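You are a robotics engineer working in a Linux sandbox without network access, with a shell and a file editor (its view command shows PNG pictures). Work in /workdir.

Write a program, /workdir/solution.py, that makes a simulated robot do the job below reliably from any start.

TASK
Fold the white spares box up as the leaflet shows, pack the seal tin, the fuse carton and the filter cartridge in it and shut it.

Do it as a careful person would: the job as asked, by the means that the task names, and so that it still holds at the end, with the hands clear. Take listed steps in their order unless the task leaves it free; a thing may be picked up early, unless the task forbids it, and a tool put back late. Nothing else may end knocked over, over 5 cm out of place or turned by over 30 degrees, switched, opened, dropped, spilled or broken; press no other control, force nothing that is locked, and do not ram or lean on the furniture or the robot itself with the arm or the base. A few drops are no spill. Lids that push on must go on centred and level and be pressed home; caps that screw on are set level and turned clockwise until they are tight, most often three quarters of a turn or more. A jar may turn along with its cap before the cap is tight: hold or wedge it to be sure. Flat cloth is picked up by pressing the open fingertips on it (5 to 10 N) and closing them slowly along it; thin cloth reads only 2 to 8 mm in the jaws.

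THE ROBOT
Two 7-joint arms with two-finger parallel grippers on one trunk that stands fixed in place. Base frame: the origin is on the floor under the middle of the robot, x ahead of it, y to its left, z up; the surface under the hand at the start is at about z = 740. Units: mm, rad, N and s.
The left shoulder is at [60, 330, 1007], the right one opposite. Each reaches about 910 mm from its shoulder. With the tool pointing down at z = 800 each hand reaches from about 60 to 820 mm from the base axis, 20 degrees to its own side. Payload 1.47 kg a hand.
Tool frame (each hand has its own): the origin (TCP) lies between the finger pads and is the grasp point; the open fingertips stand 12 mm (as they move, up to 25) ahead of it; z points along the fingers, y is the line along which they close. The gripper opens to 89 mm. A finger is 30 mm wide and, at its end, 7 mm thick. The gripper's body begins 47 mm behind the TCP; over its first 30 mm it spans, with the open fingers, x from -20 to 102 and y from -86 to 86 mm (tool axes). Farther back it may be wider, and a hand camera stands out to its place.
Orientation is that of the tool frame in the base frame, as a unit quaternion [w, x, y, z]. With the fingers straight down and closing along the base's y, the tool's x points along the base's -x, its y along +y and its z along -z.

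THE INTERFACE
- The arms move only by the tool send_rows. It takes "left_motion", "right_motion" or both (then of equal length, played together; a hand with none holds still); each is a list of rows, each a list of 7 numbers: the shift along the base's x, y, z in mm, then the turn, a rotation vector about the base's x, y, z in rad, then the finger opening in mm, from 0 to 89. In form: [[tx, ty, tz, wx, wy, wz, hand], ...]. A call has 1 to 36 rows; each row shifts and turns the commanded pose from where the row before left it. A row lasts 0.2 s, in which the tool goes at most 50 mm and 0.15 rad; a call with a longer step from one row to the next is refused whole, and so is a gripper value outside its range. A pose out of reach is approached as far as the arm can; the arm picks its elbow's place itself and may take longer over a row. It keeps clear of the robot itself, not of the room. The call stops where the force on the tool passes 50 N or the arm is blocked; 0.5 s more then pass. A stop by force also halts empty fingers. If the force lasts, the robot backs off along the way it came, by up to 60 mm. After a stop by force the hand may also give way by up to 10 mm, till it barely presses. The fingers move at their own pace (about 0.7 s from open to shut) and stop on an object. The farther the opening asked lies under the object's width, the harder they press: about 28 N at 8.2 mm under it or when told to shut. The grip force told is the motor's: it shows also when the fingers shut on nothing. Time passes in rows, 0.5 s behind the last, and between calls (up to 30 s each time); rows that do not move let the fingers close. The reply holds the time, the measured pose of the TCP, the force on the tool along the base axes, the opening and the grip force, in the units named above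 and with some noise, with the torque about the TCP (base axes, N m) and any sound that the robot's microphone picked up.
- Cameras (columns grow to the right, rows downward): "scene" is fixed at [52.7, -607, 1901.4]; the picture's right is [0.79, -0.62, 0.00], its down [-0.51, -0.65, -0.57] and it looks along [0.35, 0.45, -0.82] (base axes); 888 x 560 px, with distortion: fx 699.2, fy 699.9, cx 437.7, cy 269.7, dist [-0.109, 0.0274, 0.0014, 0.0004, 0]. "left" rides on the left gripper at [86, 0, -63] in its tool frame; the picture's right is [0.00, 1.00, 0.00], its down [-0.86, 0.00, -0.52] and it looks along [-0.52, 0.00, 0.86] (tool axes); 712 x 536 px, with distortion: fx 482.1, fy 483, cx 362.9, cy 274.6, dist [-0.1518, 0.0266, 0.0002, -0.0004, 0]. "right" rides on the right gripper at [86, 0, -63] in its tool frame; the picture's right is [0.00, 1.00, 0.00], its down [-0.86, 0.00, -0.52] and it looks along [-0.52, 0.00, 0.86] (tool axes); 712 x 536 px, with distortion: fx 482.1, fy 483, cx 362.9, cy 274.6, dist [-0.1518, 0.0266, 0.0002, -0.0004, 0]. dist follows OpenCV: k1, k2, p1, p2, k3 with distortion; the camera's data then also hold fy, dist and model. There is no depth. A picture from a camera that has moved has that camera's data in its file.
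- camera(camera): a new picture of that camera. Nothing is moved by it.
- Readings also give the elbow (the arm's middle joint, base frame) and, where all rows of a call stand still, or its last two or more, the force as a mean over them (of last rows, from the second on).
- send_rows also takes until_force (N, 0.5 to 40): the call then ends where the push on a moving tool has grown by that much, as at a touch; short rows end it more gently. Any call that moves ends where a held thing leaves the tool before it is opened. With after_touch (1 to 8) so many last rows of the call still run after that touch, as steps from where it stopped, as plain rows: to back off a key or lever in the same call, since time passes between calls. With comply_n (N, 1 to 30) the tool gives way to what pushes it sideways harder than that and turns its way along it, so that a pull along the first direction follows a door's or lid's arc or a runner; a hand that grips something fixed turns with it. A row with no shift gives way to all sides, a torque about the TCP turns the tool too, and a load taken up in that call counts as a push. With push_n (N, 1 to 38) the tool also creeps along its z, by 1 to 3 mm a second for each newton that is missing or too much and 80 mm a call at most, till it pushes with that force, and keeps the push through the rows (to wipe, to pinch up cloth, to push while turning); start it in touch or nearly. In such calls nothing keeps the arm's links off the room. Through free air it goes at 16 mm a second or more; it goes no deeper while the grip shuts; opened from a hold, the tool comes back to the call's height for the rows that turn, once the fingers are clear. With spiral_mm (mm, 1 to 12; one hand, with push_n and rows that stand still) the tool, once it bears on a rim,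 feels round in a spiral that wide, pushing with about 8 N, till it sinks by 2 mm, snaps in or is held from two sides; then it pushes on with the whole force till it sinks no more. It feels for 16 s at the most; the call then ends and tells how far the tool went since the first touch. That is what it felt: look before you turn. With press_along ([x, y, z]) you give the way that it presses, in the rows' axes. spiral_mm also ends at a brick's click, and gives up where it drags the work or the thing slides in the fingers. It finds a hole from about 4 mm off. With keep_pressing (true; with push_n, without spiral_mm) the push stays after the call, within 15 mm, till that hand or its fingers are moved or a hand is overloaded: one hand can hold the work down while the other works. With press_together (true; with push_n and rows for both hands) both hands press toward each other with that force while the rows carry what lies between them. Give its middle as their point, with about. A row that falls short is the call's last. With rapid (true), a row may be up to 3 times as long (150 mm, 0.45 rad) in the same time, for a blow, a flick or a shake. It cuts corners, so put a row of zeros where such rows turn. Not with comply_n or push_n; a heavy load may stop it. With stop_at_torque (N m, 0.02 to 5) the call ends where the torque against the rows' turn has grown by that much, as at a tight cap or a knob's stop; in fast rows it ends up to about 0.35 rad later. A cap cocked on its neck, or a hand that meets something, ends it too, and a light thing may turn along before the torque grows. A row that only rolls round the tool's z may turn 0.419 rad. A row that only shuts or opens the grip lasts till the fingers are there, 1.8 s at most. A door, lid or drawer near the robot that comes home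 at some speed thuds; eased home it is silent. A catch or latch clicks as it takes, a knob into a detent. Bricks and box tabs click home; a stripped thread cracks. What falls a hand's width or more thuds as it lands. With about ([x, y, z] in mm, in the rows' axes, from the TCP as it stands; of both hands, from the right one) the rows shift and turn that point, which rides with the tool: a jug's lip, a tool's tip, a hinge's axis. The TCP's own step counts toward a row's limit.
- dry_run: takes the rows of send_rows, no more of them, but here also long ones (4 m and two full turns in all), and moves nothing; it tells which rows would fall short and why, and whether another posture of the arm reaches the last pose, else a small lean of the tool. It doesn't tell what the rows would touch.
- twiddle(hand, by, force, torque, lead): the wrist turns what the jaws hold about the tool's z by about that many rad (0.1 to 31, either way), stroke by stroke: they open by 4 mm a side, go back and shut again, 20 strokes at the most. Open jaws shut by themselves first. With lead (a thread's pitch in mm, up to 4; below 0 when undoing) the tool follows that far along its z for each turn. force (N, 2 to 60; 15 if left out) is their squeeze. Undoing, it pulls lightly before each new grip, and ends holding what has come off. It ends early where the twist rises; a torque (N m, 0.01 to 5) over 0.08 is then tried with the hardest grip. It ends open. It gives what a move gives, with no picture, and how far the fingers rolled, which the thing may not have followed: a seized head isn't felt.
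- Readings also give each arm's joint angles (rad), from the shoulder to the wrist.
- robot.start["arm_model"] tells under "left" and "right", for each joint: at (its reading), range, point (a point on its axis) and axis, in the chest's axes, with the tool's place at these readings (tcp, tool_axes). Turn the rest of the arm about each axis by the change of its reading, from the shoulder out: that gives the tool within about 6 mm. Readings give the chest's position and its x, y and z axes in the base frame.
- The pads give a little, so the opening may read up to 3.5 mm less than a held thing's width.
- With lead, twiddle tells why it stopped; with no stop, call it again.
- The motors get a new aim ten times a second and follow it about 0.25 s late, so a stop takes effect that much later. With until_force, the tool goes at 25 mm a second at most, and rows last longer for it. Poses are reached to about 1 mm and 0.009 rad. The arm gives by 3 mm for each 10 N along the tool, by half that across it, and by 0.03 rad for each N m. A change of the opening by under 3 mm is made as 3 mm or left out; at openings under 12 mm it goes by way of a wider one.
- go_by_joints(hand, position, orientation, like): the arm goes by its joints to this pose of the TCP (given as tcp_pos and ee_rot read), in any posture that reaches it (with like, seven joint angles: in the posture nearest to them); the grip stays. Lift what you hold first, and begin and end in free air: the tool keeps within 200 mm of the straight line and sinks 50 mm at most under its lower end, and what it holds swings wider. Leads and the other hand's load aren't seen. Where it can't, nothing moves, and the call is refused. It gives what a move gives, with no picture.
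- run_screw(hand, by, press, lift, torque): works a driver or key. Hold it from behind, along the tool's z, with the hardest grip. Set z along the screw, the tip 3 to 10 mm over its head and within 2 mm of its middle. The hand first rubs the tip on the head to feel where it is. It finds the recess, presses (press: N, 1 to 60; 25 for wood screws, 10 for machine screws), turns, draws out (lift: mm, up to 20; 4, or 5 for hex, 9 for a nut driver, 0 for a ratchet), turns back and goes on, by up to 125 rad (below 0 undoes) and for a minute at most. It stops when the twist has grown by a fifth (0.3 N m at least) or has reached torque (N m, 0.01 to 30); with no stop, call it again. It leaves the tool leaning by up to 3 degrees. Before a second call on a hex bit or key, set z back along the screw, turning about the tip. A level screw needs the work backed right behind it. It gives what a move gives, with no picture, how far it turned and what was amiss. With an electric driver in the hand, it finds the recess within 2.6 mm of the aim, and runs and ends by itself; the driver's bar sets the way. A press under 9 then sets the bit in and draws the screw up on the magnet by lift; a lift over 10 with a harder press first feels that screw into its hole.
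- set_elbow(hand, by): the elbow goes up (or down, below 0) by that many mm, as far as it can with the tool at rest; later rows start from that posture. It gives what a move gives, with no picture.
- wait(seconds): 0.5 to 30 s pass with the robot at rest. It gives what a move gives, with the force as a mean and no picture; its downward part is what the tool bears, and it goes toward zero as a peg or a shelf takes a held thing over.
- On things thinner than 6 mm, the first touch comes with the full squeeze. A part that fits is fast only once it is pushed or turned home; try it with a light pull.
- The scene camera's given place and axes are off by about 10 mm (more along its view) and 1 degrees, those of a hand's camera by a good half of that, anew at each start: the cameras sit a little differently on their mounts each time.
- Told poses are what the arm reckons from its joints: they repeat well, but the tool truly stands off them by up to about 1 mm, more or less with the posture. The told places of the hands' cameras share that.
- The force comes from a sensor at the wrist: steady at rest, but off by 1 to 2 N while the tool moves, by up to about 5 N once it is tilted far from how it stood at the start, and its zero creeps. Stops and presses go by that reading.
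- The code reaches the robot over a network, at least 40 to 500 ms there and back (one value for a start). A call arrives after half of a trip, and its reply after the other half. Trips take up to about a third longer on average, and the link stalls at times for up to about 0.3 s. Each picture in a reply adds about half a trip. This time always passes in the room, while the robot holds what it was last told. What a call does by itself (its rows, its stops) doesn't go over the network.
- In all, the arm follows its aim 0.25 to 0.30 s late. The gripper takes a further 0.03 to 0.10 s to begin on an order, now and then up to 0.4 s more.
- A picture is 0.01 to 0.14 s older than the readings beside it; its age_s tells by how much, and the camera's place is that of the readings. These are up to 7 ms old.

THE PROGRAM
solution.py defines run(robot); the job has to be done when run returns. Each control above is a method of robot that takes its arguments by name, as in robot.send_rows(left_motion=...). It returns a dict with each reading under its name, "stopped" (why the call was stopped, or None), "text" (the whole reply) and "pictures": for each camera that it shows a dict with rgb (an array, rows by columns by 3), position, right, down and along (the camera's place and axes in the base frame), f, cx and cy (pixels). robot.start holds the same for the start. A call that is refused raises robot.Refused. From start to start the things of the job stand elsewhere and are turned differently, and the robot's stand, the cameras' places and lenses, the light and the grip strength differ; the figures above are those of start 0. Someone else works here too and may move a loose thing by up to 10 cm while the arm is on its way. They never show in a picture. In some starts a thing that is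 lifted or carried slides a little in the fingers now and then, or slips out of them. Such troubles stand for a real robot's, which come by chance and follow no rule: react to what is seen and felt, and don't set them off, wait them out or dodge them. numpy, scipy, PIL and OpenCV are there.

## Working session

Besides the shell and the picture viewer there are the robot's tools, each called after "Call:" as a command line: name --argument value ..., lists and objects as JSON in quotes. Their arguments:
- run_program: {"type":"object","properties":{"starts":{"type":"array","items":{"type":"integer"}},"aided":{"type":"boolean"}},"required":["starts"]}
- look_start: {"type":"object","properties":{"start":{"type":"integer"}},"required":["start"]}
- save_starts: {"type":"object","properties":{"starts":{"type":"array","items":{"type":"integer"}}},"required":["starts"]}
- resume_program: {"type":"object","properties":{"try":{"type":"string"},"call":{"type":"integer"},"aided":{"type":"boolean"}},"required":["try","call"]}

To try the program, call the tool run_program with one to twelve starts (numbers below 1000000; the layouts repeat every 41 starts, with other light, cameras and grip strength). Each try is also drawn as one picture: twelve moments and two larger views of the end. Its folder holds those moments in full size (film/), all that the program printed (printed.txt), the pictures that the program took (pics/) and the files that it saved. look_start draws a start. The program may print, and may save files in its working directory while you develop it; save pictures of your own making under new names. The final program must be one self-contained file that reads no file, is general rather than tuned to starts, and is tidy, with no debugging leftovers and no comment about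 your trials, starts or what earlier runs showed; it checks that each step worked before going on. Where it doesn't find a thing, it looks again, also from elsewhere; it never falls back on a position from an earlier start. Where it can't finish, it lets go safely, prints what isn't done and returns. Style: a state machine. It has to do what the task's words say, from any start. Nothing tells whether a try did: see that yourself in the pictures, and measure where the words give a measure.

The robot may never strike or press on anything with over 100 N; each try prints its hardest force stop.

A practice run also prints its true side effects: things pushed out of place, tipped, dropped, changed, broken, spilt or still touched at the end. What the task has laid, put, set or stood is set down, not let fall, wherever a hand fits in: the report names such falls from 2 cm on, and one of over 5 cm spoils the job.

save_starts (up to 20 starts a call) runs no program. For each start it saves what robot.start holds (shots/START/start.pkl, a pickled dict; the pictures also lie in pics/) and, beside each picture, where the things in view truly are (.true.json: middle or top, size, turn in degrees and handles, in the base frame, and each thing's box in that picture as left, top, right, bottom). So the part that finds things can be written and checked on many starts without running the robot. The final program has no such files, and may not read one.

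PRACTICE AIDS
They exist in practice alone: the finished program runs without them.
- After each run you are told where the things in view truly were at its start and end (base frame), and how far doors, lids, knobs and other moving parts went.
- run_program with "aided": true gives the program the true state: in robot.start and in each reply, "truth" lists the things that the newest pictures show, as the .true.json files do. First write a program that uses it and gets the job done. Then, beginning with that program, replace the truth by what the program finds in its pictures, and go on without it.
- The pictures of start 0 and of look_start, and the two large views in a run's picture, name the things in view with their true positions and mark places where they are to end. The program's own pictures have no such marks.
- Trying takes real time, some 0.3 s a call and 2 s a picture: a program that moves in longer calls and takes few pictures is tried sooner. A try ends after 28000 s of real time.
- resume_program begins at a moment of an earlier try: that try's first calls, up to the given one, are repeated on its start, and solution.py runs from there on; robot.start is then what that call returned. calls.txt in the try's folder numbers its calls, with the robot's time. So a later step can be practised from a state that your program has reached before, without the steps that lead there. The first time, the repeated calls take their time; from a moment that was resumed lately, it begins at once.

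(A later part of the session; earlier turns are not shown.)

```bash
cd /workdir; wc -l src/*.py; cat src/a_base.py
```

```text
  328 src/a_base.py
  256 src/b_see.py
  134 src/c_room.py
  227 src/d_fold.py
   50 src/dbg.py
  187 src/e_lid.py
  526 src/f_job.py
 1708 total
"""Folds the white spares box, packs the three spares into it and shuts it."""
import re
from collections import Counter, namedtuple
from contextlib import suppress
from functools import partial
from itertools import groupby, permutations, product, takewhile

import cv2
import numpy as np
from scipy.ndimage import distance_transform_edt, gaussian_filter1d
from scipy.optimize import least_squares
from scipy.spatial import cKDTree
from scipy.spatial.transform import Rotation

# ---------------------------------------------------------------- geometry

X, Y, Z = np.eye(3)
TABLE = 740.0
HANDS = ('left', 'right')
OUTWARD = {'left': 1, 'right': -1}
SHOULDER = {hand: np.array([60, 330 * OUTWARD[hand], 1007]) for hand in HANDS}
STIFFNESS = 1.6                         # N/mm, of a fingertip in contact

Pose = namedtuple('Pose', 'p R g')      # TCP, tool axes, finger opening


class Trouble(Exception):
    """A step did not work."""


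class OutOfReach(Trouble):
    """A hand fell short of its way."""


def vec(*v):
    return np.array(v, float)


def unit(v):
    v = np.asarray(v, float)
    return v / np.linalg.norm(v)


def sin(deg):
    return np.sin(np.radians(deg))


def cos(deg):
    return np.cos(np.radians(deg))


def wrap(deg):
    return (deg + 180) % 360 - 180


def beyond(value, limit):
    return np.maximum(value - limit, 0)


def turn(axis, deg):
    return Rotation.from_rotvec(unit(axis) * np.radians(deg)).as_matrix()


def axes(z, x):
    """Axes with the given z, and x as near to the given one as can be."""
    z = unit(z)
    x = unit(x - z * (x @ z))
    return np.column_stack([x, np.cross(z, x), z])


def leaning(toward, deg):
    """Finger direction of a hand whose wrist leans over that way."""
    return -toward * sin(deg) - Z * cos(deg)


def tip_ahead(g):
    """How far the fingertips stand ahead of the TCP at this opening."""
    return float(np.interp(g, [0, 10, 30, 50, 70, 89], [24.6, 25, 24.9, 22.8, 19, 12.1]))


def tip_of(pose, finger=None):
    """Point between the fingertips, or the pad's tip of the finger on the side `finger`."""
    across = 0 if finger is None else np.sign(pose.R[:, 1] @ finger) * pose.g / 2
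    return pose.p + pose.R @ vec(0, across, tip_ahead(pose.g))


def tip_at(point, R, g, finger=None):
    """The pose that brings tip_of to this point."""
    return Pose(point - tip_of(Pose(np.zeros(3), R, g), finger), R, g)


def moved(pose, by, g=None):
    return Pose(pose.p + by, pose.R, pose.g if g is None else g)


def stretch(hand, pose):
    """Distance from shoulder to wrist that a pose takes; the arm spans from 170 to 649 mm."""
    arm = pose.p - 247 * pose.R[:, 2] - SHOULDER[hand]
    along = arm @ pose.R[:, 2]
    return np.hypot(along, np.sqrt(np.sum(arm * arm, axis=-1) - along ** 2) - 76)


def hand_balls(pose):
    """Middles and radii of balls that cover a hand, its camera and its wrist."""
    finger = [(pose.g / 2 + 4, 8, 16), (pose.g / 2 + 8, -18, 18), (pose.g / 2.7 + 38, -50, 18), (25, -68, 32)]
    balls = np.array([*((0, side * y, z, radius) for side in (1, -1) for y, z, radius in finger),
                      *((0, 0, z, 46) for z in range(-100, -290, -45)),
                      (-44, 0, -97, 28), (60, 0, -103, 18), (89, 0, -80, 28)])
    return pose.p + balls[:, :3] @ pose.R.T, balls[:, 3]


def clearance(one, other):
    (p, r), (q, s) = hand_balls(one), hand_balls(other)
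    return np.min(np.linalg.norm(p[:, None] - q, axis=-1) - r[:, None] - s)


class Place:
    """Where a thing lies. For the box: the middle of its base, A toward the lid, L to the left of that."""

    def __init__(self, x, y, deg):
        self.o, self.deg = vec(x, y, TABLE), deg
        self.R = turn(Z, deg)
        self.A, self.L = self.R[:, 0], self.R[:, 1]

    def at(self, a, l, z=0):
        return self.o + self.R @ vec(a, l, z)

    def world(self, points):
        return self.o + points @ self.R.T

    def local(self, points):
        return (points - self.o) @ self.R


# ---------------------------------------------------------------- arms

class Arms:
    """Moves the hands along lists of poses and keeps what they were last told."""

    def __init__(self, robot):
        self.robot = robot
        self.read = dict(robot.start)
        self.aim, self.strain, self.floor, self.heard = {}, {}, {}, ''
        for hand in HANDS:
            self.aim[hand] = self.pose(hand)._replace(g=min(89.0, self.width(hand)))

    def pose(self, hand):
        w, x, y, z = self.read[hand + '_ee_rot']
        return Pose(vec(*self.read[hand + '_tcp_pos']), Rotation.from_quat([x, y, z, w]).as_matrix(),
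                    self.width(hand))

    def width(self, hand):
        return self.read[hand + '_width']

    def force(self, hand):
        return vec(*self.read[hand + '_wrist_force'])

    def sync(self, hand):
        self.aim[hand] = self.pose(hand)._replace(g=self.aim[hand].g)

    def note(self, reply):
        self.read.update(reply)
        self.heard += str(reply.get('heard', ''))
        for hand in HANDS:
            if any(key.startswith(hand + ' hand out of reach') for key in reply):
                raise OutOfReach('the %s hand cannot reach there' % hand)
        return reply

    def wait(self, seconds):
        self.note(self.robot.wait(seconds=seconds))

    def settle(self, hand, pose, like=(0.2, -0.5, 0.0, 2.2, -0.1, 0.9, 0.3)):
        """Goes to the pose in a posture like that: as a rule, elbow up and wrist in the middle of its range."""
        orientation = np.roll(Rotation.from_matrix(pose.R).as_quat(), 1).tolist()
        self.note(self.robot.go_by_joints(hand=hand, position=pose.p.tolist(), orientation=orientation, like=[*like]))
        self.sync(hand)

    def _stations(self, paths, step, swing):
        """The poses after each row, with equally many for both hands."""
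        legs = max(len(path) for path in paths.values())
        paths = {h: [self.aim[h], *path] + [path[-1]] * (legs - len(path)) for h, path in paths.items()}
        out = {h: [] for h in paths}
        for i in range(legs):
            spin = {h: Rotation.from_matrix(p[i + 1].R @ p[i].R.T).as_rotvec() for h, p in paths.items()}
            rows = max(max(np.linalg.norm(p[i + 1].p - p[i].p) / step, np.linalg.norm(spin[h]) / swing)
                       for h, p in paths.items())
            rows = max(1, int(np.ceil(rows - 1e-6)))
            for h, p in paths.items():
                a, b = p[i], p[i + 1]
                for t in np.arange(1, rows + 1) / rows:
                    R = Rotation.from_rotvec(spin[h] * t).as_matrix() @ a.R
                    out[h].append(Pose(a.p + (b.p - a.p) * t, R, a.g + (b.g - a.g) * t))
        return out

    @staticmethod
    def _rows(start, stations):
        return [[float(v) for v in (*(b.p - a.p), *Rotation.from_matrix(b.R @ a.R.T).as_rotvec(), b.g)]
                for a, b in zip([start, *stations], stations)]

    def send(self, paths, step=40, swing=0.14, rest=0, **options):
        """Plays the paths ({hand: poses}); gives the reason of a stop and what was left undone."""
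        todo = self._stations(paths, step, swing)
        todo = {h: s + s[-1:] * rest for h, s in todo.items()}
        while any(todo.values()):
            rows = {h + '_motion': self._rows(self.aim[h], s[:36]) for h, s in todo.items()}
            why = self.note(self.robot.send_rows(**rows, **options))['stopped']
            if why:
                row = re.search(r'row (\d+)', why)
                done = int(row.group(1)) - 1 if row else 0
                for h, s in todo.items():
                    self.aim[h] = s[min(done, len(s) - 1)]
                    if "on the row's line" in why:
                        way = s[-1].p - s[0].p
                        way = way / max(np.linalg.norm(way), 1e-6)
                        self.aim[h] = moved(self.aim[h], way * ((self.pose(h).p - self.aim[h].p) @ way))
                    else:
                        self.sync(h)
                return why, {h: s[done:] for h, s in todo.items()}
            for h, s in todo.items():
                self.aim[h] = s[:36][-1]
            todo = {h: s[36:] for h, s in todo.items()}
        return None, todo

    def follow(self, paths, **options):
        """Plays the paths to their end; a flap that slips off the fingers is no reason to stop."""
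        for _ in range(6):
            why, paths = self.send(paths, **options)
            if why is None:
                return
            if 'left the tool' not in why:
                break
        raise Trouble('the arm was stopped ' + why)

    def go(self, hand, *path, **options):
        self.follow({hand: list(path)}, **options)

    def shift(self, hand, by, g=None, **options):
        self.go(hand, moved(self.aim[hand], by, g), **options)

    def lower(self, hand, depth, sure, force, step):
        """Creeps down until something is felt, and gives the depth reached. Above `sure` it tries again, harder."""
        top, goal = self.pose(hand).p[2], moved(self.aim[hand], -Z * depth)
        for limit in (force, 2 * force):
            if top - self.pose(hand).p[2] < sure:
                self.send({hand: [goal]}, step=step, until_force=limit)
        return top - self.pose(hand).p[2]

    def press(self, hand, force):
        """Presses straight down, eases off what that drags sideways, and keeps on pressing until this hand is moved."""
        free, ease = self.force(hand), np.zeros(3)
        self.strain[hand] = -Z * force / STIFFNESS
        for rows, may_ease in ((4, True), (3, True), (3, False), (3, False)):
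            stopped = self.note(self.robot.send_rows(
                **{hand + '_motion': [[*(ease / rows).tolist(), 0, 0, 0, float(self.aim[hand].g)]] * rows},
                push_n=force, keep_pressing=True, press_along=[0.0, 0.0, -1.0]))['stopped']
            self.sync(hand)
            self.strain[hand] += ease
            felt = self.force(hand) - free
            ease = felt * vec(1, 1, 0) / STIFFNESS * (may_ease and np.hypot(*felt[:2]) > 2)
            if not stopped and not ease.any():
                return
        raise Trouble('the %s hand finds no hold' % hand)

    def release(self, *hands, aside=0):
        """Takes presses back the way they were built up, so that nothing is dragged along."""
        paths = {h: [moved(self.aim[h], Z * 8 + aside - self.strain.pop(h))] for h in hands if h in self.strain}
        if paths:
            self.follow(paths, step=12)
        for hand in paths:
            self.sync(hand)

    @staticmethod
    def heading(hand, R):
        """Which way the camera side points, counted without a jump over the wrist's whole range."""
        upright = Rotation.align_vectors([-Z], [R[:, 2]])[0].apply(R[:, 0])
        shift = 25 * OUTWARD[hand]
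        return wrap(np.degrees(np.arctan2(upright[1], upright[0])) + shift) - shift

    def route(self, hand, goal, over, wide):
        """Up to the height `over`, across in a bow that is so wide, and down to the goal."""
        start = self.aim[hand]
        a, b = (moved(p, Z * max(0, TABLE + over - tip_of(p)[2])) for p in (start, goal))
        first, last = self.heading(hand, a.R), self.heading(hand, b.R)
        path = [a]
        for t in (0.25, 0.5, 0.75):
            z = unit(a.R[:, 2] * (1 - t) + b.R[:, 2] * t)
            level = axes(-Z, turn(Z, first + (last - first) * t) @ X)
            R = Rotation.align_vectors([z], [-Z])[0].as_matrix() @ level
            bow = vec(0, OUTWARD[hand], 0.5) * wide
            path.append(Pose(a.p + (b.p - a.p) * t + bow, R, a.g + (b.g - a.g) * t))
        return path + [b, goal]

    def risk(self, plan):
        """A cost that grows as the hands come near each other in these moves."""
        now, cost = dict(self.aim), 0
        for paths in plan:
            for poses in zip(*self._stations(paths, 30, 0.15).values()):
                now.update(zip(paths, poses))
                cost += beyond(22, clearance(*now.values())) ** 2
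        return cost

    def travel(self, goals, over=90):
        """Takes the hands ({hand: pose}) through free air: together or in turn, whichever keeps them apart."""
        self.release(*goals)
        turns = [[list(goals)], *([[hand] for hand in order] for order in permutations(goals) if len(goals) > 1)]
        ways = list(product(turns, (0, 100)))
        while True:
            plans = [[{h: self.route(h, goals[h], over, wide) for h in hands} for hands in order]
                     for order, wide in ways]
            best = np.argmin([self.risk(plan) + 50 * rank for rank, plan in enumerate(plans)])
            try:
                for paths in plans[best]:
                    self.follow(paths, step=48, swing=0.145)
                return
            except OutOfReach:
                del ways[best]
                if len(ways) < len(turns):
                    raise
            finally:
                for hand in goals:
                    self.sync(hand)

    def reach_round(self, goals):
        """Travels with the left elbow swung outward, so that the right wrist finds room beside that forearm."""
        high = moved(goals['left'], Z * 100)
        self.travel({**goals, 'left': high}, over=120)
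        self.settle('left', high, (-0.2, 0.6, 0.7, 1.7, -0.4, 1.2, self.read['left_joint angles'][6]))
        self.go('left', goals['left'], step=25)
```

```bash
cd /workdir; cat src/d_fold.py src/e_lid.py
```

```text
# ---------------------------------------------------------------- folding the tray
# The blank lies with its lid away from the robot. One hand holds it down, the other one folds.

MID = CARD / 2                          # height of the creases over the table
HAND_AT = {1: 'left', -1: 'right'}


class Flap(namedtuple('Flap', 'name hinge out length camera top lean push', defaults=[28, 10])):
    """A panel to fold: a point under its crease, the way out to its edge, and how the hand goes about it.

    That is: the side of the hand's camera, the angle to fold to, the greatest lean, and the push that lifts the edge.
    """

    def pad(self, out, z, lean, g, finger=1):
        """The tip of the outer (or, with -1, the inner) pad at this place beside the crease."""
        R = axes(leaning(self.out, lean), self.camera)
        return tip_at(self.hinge + self.out * out + Z * z, R, g, self.out * finger)

    def above(self, g=45):
        return self.pad(self.length + 10, 60, 5, g)


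def over_hold(point, toward, lean, camera, g):
    return tip_at(point + Z * 25, axes(leaning(toward, lean), camera), g)


def hold(arms, hand, force):
    """Comes down from a pose of over_hold and keeps the card pressed."""
    arms.shift(hand, -Z * 13, step=12)
    arms.press(hand, force)


def bear_on(arms, hand, way, push, free):
    """Moves on along `way` until the finger pushes with about that force, and only lightly on the table."""
    for _ in range(4):
        felt = arms.force(hand) - free
        missing = push + felt @ way
        if abs(missing) < 1.2 and felt[2] < 8:
            return
        arms.shift(hand, way * np.clip(missing / STIFFNESS, -4, 5) + Z * beyond(felt[2], 6) / 5, step=2)


def roll_up(arms, hand, flap):
    """Takes the pad, and by friction the edge that it bears on, up round the flap's crease."""
    start = tip_of(arms.aim[hand], flap.out) - flap.hinge
    radius, floor, g = start @ flap.out, start[2], arms.aim[hand].g
    arms.go(hand, *(flap.pad(radius * cos(t), floor + radius * sin(t), 5 + t / 4, g) for t in range(5, 51, 5)), step=6)


def lift_flap(arms, hand, flap):
    """Lays a pad against the edge of a flap that lies flat, and rolls it up; harder, if the edge slips off."""
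    for push in flap.push + vec(0, 3, 5):
        arms.go(hand, flap.pad(flap.length + 10, 25, 5, 45), flap.pad(flap.length + 10, 4, 5, 45), step=12)
        free = arms.force(hand)
        arms.lower(hand, 7, tip_of(arms.pose(hand), flap.out)[2] - TABLE - 2, force=2, step=0.8)
        arms.floor[hand] = tip_of(arms.aim[hand], flap.out)[2] - TABLE
        down = moved(arms.aim[hand], -Z * 1.2 - flap.out)
        arms.go(hand, down, moved(down, -flap.out * (8 + push / STIFFNESS)), step=2.5)
        bear_on(arms, hand, -flap.out, push, free)
        if (arms.force(hand) - free) @ flap.out < push / 2:
            raise Trouble('the finger found no edge to bear on')
        roll_up(arms, hand, flap)
        if (arms.force(hand) - free) @ flap.out > 3:
            return
    raise Trouble('the %s slips off the finger' % flap.name)


def fold_over(arms, hand, flap, g):
    """Lets a lifted flap sink back, gets under its edge and pushes it round."""
    r = flap.length

    def pushing(t):
        lean = min(np.interp(t, [40, 90, 150], [10, 18, 28]), flap.lean)
        under = np.interp(t, [20, 80, 110, 150], [11, 14, 13, 6])
        if t > 90 - lean:
            out, z = (r - under) * cos(t), (r - under) * sin(t)
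        else:
            out, z = r * cos(t) - under * sin(lean), r * sin(t) - under * cos(lean)
        return flap.pad(out + MID * sin(t), max(3.5, MID + z - MID * cos(t)), lean, np.interp(t, [90, 130], [g, 14]))

    arms.go(hand, flap.pad(r * cos(50) + 10, r * sin(50) + 6, 15, g), flap.pad(r + 8, 30, 10, g),
            flap.pad(r + 6, 3.5, 10, g), step=14)
    arms.go(hand, *map(pushing, range(10, min(flap.top, 140) + 1, 10)), step=8)
    if flap.top > 140:
        arms.go(hand, pushing(flap.top), step=2)


def let_rise(arms, hand, flap):
    """Lets go of a flap that was folded so far over that it springs back to about upright."""
    back = [(-22, -14, 25, 20), (2, -5, 20, 45), (22, 8, 20, 45)]
    arms.go(hand, *(flap.pad(out, flap.length + z, min(lean, flap.lean), g) for out, z, lean, g in back), step=12)


def side_wall(box, side):
    return Flap(HAND_AT[side] + ' side', box.at(0, side * 81.5), box.L * side, 49.5, box.A, 156)


def over_base(box, side):
    """Where the other hand holds while this side is worked on."""
    return over_hold(box.at(0, -side * 12), -box.L * side, 25, -box.L * side, 50)


def at_ear(box, side, end, along, inward, back=0):
    """The inner pad's tip beside an ear's crease, with the outer finger just outside the side wall."""
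    out = box.L * side
    g = max(12, (inward + 7) / cos(22))
    point = box.at(end * (63 + along), side * (81.5 - inward), max(8, 3.5 + g * sin(22)))
    R = axes(leaning(out, 22), box.A)
    return tip_at(point - R[:, 2] * back, R, g, -out)


def over_ear(box, side, end):
    return at_ear(box, side, end, 56, -36, 65)


def fold_ear(arms, box, side, end):
    """Sweeps an ear round with the inner finger, while the outer one backs the side wall.

    A back ear is folded farther: one that stands out over the back wall jams it.
    """
    sweep = [(56, -10), (54, 6), (47, 20), (37, 30), (22, 37), (0, 37), (-22, 31), (-38, 23)] + [(-38, 14)] * (end > 0)
    for path, step in (([(56, -36, 2)], 15), (sweep, 9), ([(-52, 26), (-78, 26), (-78, 26, 55)], 14)):
        arms.go(HAND_AT[side], *(at_ear(box, side, end, *p) for p in path), step=step)


def straighten(arms, box, side):
    """Pushes a side wall upright again, which its ears have levered outward."""
    path = [(30, 60), (24, 35), (0, 35), (20, 38), (24, 70)]
    arms.go(HAND_AT[side], *(side_wall(box, side).pad(*p, 20, 30) for p in path), step=15)


def inner_wall(box):
    return Flap('inner wall', box.at(-118, 0), -box.A, 52.5, box.L, 110, push=8)


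def behind_front(box):
    """Where the left hand holds while the front wall is raised."""
    return over_hold(box.at(32, 0), box.A, 30, box.L, 0)


def raise_front_wall(arms, box, free):
    """Goes on from the creased inner wall: bears on its fold, and takes the front wall up by it."""
    wall = Flap('front wall', box.at(-66.5, 0), -box.A, 58, box.L, 90)
    arms.go('right', wall.pad(63, 34, 8, 65), wall.pad(63, 5, 5, 65), step=9)
    arms.go('right', wall.pad(63, arms.floor['right'] - 0.9, 5, 65), step=2)
    arms.shift('right', box.A * 9, step=2.5)
    bear_on(arms, 'right', box.A, 9, free)
    roll_up(arms, 'right', wall)
    fold_over(arms, 'right', wall, 65)
    arms.go('right', wall.pad(45, 45, 20, 65), wall.pad(60, 100, 20, 65), step=15)


def on_back_ears(box, z, g):
    return tip_at(box.at(68, 0, z), axes(leaning(box.A, 15), box.A), g)


def hold_sides(arms, box):
    """Pushes both back ears down, which stands the sides upright and levels the front ears.

    The hand keeps its height, not its force: on the ears' slanting edges the fingertips curl in.
    """
    arms.go('left', on_back_ears(box, 60, 89), step=12)
    free = arms.force('left')
    arms.go('left', *(on_back_ears(box, z, g) for z, g in ((55, 86), (49.5, 72), (39, 72))), step=1.5)
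    if (arms.force('left') - free)[2] < 2:
        raise Trouble('the fingers missed the back ears')


def rolling(box, out, z, lean, g, aside=0):
    """The right hand's inner pad at the front wall. Leaning `aside`, it leaves room for the left hand."""
    R = turn(box.A, aside) @ axes(leaning(-box.A, lean), box.L)
    return tip_at(box.at(-66.5 - out, -25, z + 15 * sin(aside)), R, g, box.A)


def before_front(box):
    return rolling(box, 85, 112, 15, 60)


def roll_inner_wall(arms, box):
    """Rolls the inner wall over the ears with one finger, while the other one backs the front wall."""
    def round_crease(t, r):
        out, z = -8 - r * cos(t) - MID * sin(t), 53 - r * sin(t) + MID * cos(t)
        lean = np.interp(t, [0, 30, 65], [30, 22, 0])
        return rolling(box, out, z, lean, (2.5 - out) / cos(lean))

    arms.go('right', rolling(box, 85, 58, 15, 60), rolling(box, 66, 64, 25, 60), step=15)
    arms.go('right', *(rolling(box, *p, 28, 62) for p in [(48, 74), (24, 78), (0, 78), (-25, 75), (-44, 68)]), step=7)
    arms.go('right', *(round_crease(t, 36 + t / 20) for t in range(-10, 61, 10)), step=5)
    squeeze = [(-31, 19, 34, 0), (-33, 13, 36, 10), (-35, 6, 38, 22),
               (-27, 6, 30, 22), (-20, 6, 22, 22), (-4, 6, 0, 22)]
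    arms.go('right', *(rolling(box, out, z, 0, g, aside) for out, z, g, aside in squeeze), step=3, rest=2)
    if arms.width('right') > 27:
        arms.shift('right', 0 * Z, 89, rest=3)
        raise Trouble('the inner wall did not come down')


def on_wall_top(box, z, aside=0):
    return tip_at(box.at(-62, 52 + aside, z + 15 * sin(40)), axes(leaning(box.L, 40), box.L), 0)


def press_tabs(arms, box):
    """The left hand presses the front wall's top, while the right one lets the tabs find their slots."""
    arms.go('left', on_back_ears(box, 90, 89), step=12)
    arms.go('left', moved(on_wall_top(box, 105, 50), box.A * 70), on_wall_top(box, 80, 15), on_wall_top(box, 60))
    for force in (27, 36, 38):
        arms.press('left', force)
        for g in (0, 17):
            arms.shift('right', 0 * Z, g, rest=3)
        if 'click' in arms.heard:
            break
    arms.go('right', rolling(box, -19, 10, 0, 32, 22), rolling(box, -19, 70, 0, 32, 22), step=15)
    arms.release('left')


def fold_poses(box):
    """The poses in folding that take the longest and the shortest reach."""
    for side in (1, -1):
        yield HAND_AT[side], over_ear(box, side, 1)
        yield HAND_AT[side], at_ear(box, side, 1, 47, 20)
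        yield HAND_AT[side], at_ear(box, side, -1, 56, -36)
        yield HAND_AT[-side], over_base(box, side)
    yield 'left', behind_front(box)
    yield 'left', on_back_ears(box, 80, 89)
    yield 'right', rolling(box, -35, 6, 0, 38)
    yield 'right', over_spare(box.at(34, 0), box.deg, 56, 70)


# ---------------------------------------------------------------- the lid
# The tray stands with its lid to the robot's left. The right hand holds it, the left one works the lid.

def wing(box, side):
    return Flap(HAND_AT[side] + ' wing', box.at(191, side * 75), box.L * side, 43.5, box.A, 172, lean=10)


def tuck(box):
    """It is creased only so far that it clears the table and still glides into the box."""
    return Flap('tuck', box.at(237, 0), box.A, 42, -box.L, 100)


def over_lid(box):
    """Where the right hand holds while the wings and the tuck are creased."""
    return over_hold(box.at(135, 0), -box.A, 30, -box.A, 56)


def set_wing(arms, free):
    """Presses a folded wing flat for a moment, so that it comes to lean inward and passes inside the side wall."""
    bear_on(arms, 'left', -Z, 7.5, free)
    arms.wait(1.5)


def on_front_wall(box, z, g):
    return tip_at(box.at(-62.5, 0, z), axes(-Z, -box.L), g)


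def on_far_side(box, z, g):
    """Gripped there, the tray cannot tip up when its lid is raised."""
    return tip_at(box.at(5, -81.5, z + 3), axes(leaning(-box.A, 20), -box.A), g)


def pinch(arms, hand, pose, thickness):
    """Goes round a wall of the box with the fingers open, and grips it."""
    arms.go(hand, pose, step=12)
    arms.shift(hand, 0 * Z, 0, rest=3)
    still_pinched(arms, hand, thickness)


def still_pinched(arms, hand, thickness):
    if not thickness / 2 < arms.width(hand) < thickness + 4:
        raise Trouble('the card is not between the %s fingers' % hand)


def unpinch(arms, hand, away):
    arms.shift(hand, 0 * Z, 31, rest=1)
    arms.shift(hand, away, step=16)


def on_wing(box, t, g, back=0):
    """The hand round the near, inward leaning wing, when lid and back wall have swung up together by t degrees."""
    swing, inward = turn(-box.L, t), turn(box.A, 7)
    R = swing @ inward @ axes(leaning(box.A, 45), box.A)
    point = box.at(66.5, 0, MID) + swing @ (box.A * 108 + box.L * 75 + inward @ Z * 21)
    return tip_at(point - R[:, 2] * back, R, 3)._replace(g=g)


def swing_lid(arms, box):
    """Creases the foot of the back wall, so that the lid comes to rest off the table."""
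    pinch(arms, 'left', on_wing(box, 0, 30), CARD)
    arms.go('left', *(on_wing(box, t, 0) for t in (10, 20, 30, 40, 50, 58, 64, 55, 45, 35, 27)), step=12, swing=0.1)
    still_pinched(arms, 'left', CARD)
    unpinch(arms, 'left', -arms.aim['left'].R[:, 2] * 60)


def stick(box, a, z, lean, g=0):
    """The leading edge of the left hand's finger that faces the front wall, at this place."""
    R = axes(leaning(box.A, lean), -box.L)
    return tip_at(box.at(a, 0, z) + R[:, 1] * np.sign(R[:, 1] @ box.A) * 7, R, g, -box.A)


def behind_lid(box, wall, t, r, lean, g=0):
    """That fingertip on the outside of the lid, r from its crease, with back wall and lid raised to these angles."""
    a = 66.5 + 51 * cos(wall) + r * cos(t) + MID * sin(t)
    z = MID + 51 * sin(wall) + r * sin(t) - MID * cos(t)
    if t + lean < 90:
        under = 119.5 - r
        a, z = a + under * (cos(t) - sin(lean)), z + under * (sin(t) - cos(lean))
    return stick(box, a, z, lean, g)


def astride_lid(box, t, g=70):
    """One finger on the lid, the other one backing the back wall."""
    return behind_lid(box, 90, t, np.interp(t, [147, 155], [56, 62.3]) / sin(t - 90), 35, g)


def thumb(box, a, z, lean):
    """The right hand's fingers at the front, with the inner edge of their tips at this place."""
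    R = axes(leaning(-box.A, lean), -box.A)
    return tip_at(box.at(a, 0, z) + R[:, 0] * 15, R, 40)


def bring_lid_over(arms, box):
    """Pushes the lid up, gets under the back wall and stands it up, then tips the lid over the tray."""
    arms.travel({'right': thumb(box, -58, 78, 25), 'left': stick(box, 268, 70, 45)}, over=190)
    hold(arms, 'right', 15)
    free = arms.force('left')

    def push(path, step):
        arms.go('left', *path, step=step)
        if np.linalg.norm(arms.force('left') - free) > 10:
            raise Trouble('the lid is caught on something')

    rise = [(20, 24, 102), (25, 35, 100), (30, 45, 102), (38, 60, 104), (46, 75, 105), (53, 88, 106)]
    push([stick(box, 244, 36, 45), stick(box, 222, 32, 45), *(behind_lid(box, *p, 45) for p in rise)], 15)
    push([stick(box, a, z, 48) for a, z in [(120, 115), (126, 60), (124, 16)]], 15)
    push([stick(box, 68 + 40 * cos(t), 40 * sin(t), 48) for t in (24, 35, 50, 65, 80, 91)], 7)
    tip = [(90, 2, 45), (94, 20, 45), (102, 40, 45), (117, 52, 42), (132, 62, 38), (147, 69, 35)]
    push([behind_lid(box, 90, *p) for p in tip], 8)
    arms.go('left', *(astride_lid(box, 147, g) for g in (0, 25, 50, 70)), step=4)


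def tuck_in(arms, box):
    """Bends the tuck back and lowers the lid, until the tuck's edge is behind the front wall."""
    arms.release('right', aside=-box.A * 14)
    arms.go('right', thumb(box, -112, 78, 25), thumb(box, -112, 115, 12), step=15)
    arms.go('left', astride_lid(box, 150), astride_lid(box, 155), step=8)
    bend = [(-76, 115), (-66.5, 95), (-62, 88), (-55, 83), (-47, 80)]
    arms.go('right', *(thumb(box, *p, 12) for p in bend), step=8)
    arms.follow({'left': [astride_lid(box, t) for t in (159, 163, 167)],
                 'right': [thumb(box, *p, 12) for p in [(-47, 72), (-48, 65), (-50, 60)]]}, step=4)
    arms.go('right', thumb(box, -62, 62, 12), thumb(box, -80, 70, 12), thumb(box, -80, 100, 12), step=10)


def press_lid(arms, box):
    """Takes the lid nearly down and presses it home. Tells whether it came flush with the front wall."""
    arms.go('left', astride_lid(box, 172), astride_lid(box, 175), step=4)
    arms.go('right', thumb(box, -42, 100, 0), thumb(box, -42, 72, 0), step=15)
    flush = 12 < arms.lower('right', 24, 14, force=12, step=3) < 22
    arms.shift('left', Z * 30 + box.A * 30, step=8)
    arms.shift('right', Z * 10, step=3)
    arms.follow({hand: [moved(arms.aim[hand], Z * 130 + Y * 40 * OUTWARD[hand])] for hand in HANDS}, step=25)
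    return flush


def shut_poses(box):
    """The poses in shutting that take the longest reach."""
    yield 'right', over_lid(box)
    yield 'right', on_far_side(box, 70, 32)
    yield 'right', thumb(box, -42, 100, 0)
    yield 'left', wing(box, -1).above()
    yield 'left', astride_lid(box, 167)


# ---------------------------------------------------------------- carrying and dragging

def over_spare(point, heading, width, z, g=None):
    """The hand upright, so that its tips stand z over the point once they have shut to this width."""
    return tip_at(point + Z * z, axes(-Z, turn(Z, heading) @ X), width)._replace(g=width - 9 if g is None else g)


def finger_room(name, place, heading, others):
    """How far the open fingers round a spare stay from the points of other things."""
    inner = SPARES[name].width / 2 + 6
    fingers = np.vstack([patch(-15, 15, side * inner, side * (inner + 11), pitch=5) for side in (1, -1)])
    return gap(Place(*place.o[:2], heading).world(fingers), others)


def on_blank(middle, place, z):
    """Both hands' shut fingers over the flat blank at `place`, set so that they stand well when it is at `middle`."""
    poses = {}
    for hand in HANDS:
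        point = middle.o + Y * 108 * OUTWARD[hand]
        reach = (point - SHOULDER[hand]) * (1, 1, 0)
        R = axes(leaning(-unit(reach), np.interp(np.linalg.norm(reach), [540, 700], [0, 20])), reach)
        poses[hand] = tip_at(place.world(middle.local(point)) + Z * z, place.R @ middle.R.T @ R, 0)
    return poses


def on_base(place, z):
    """The left hand's open fingers over the base, between walls that are up."""
    return {'left': tip_at(place.at(0, 0, z), axes(-Z, place.A), 70)}


def slide(arms, way, touch):
    """Presses the hands on the card where `touch` puts them, and leads it through these places."""
    first = touch(way[0], 0)
    free = {hand: arms.force(hand) for hand in first}
    for hand in first:
        hold(arms, hand, 10)
    offset = {hand: arms.aim[hand].p - pose.p for hand, pose in first.items()}
    arms.follow({h: [moved(touch(place, 0)[h], offset[h]) for place in way[1:]] for h in first}, step=6, swing=0.06)
    lag = {hand: (free[hand] - arms.force(hand)) * vec(1, 1, 0) / STIFFNESS for hand in first}
    arms.follow({hand: [moved(arms.aim[hand], lag[hand])] for hand in first})
    arms.release(*first)
```

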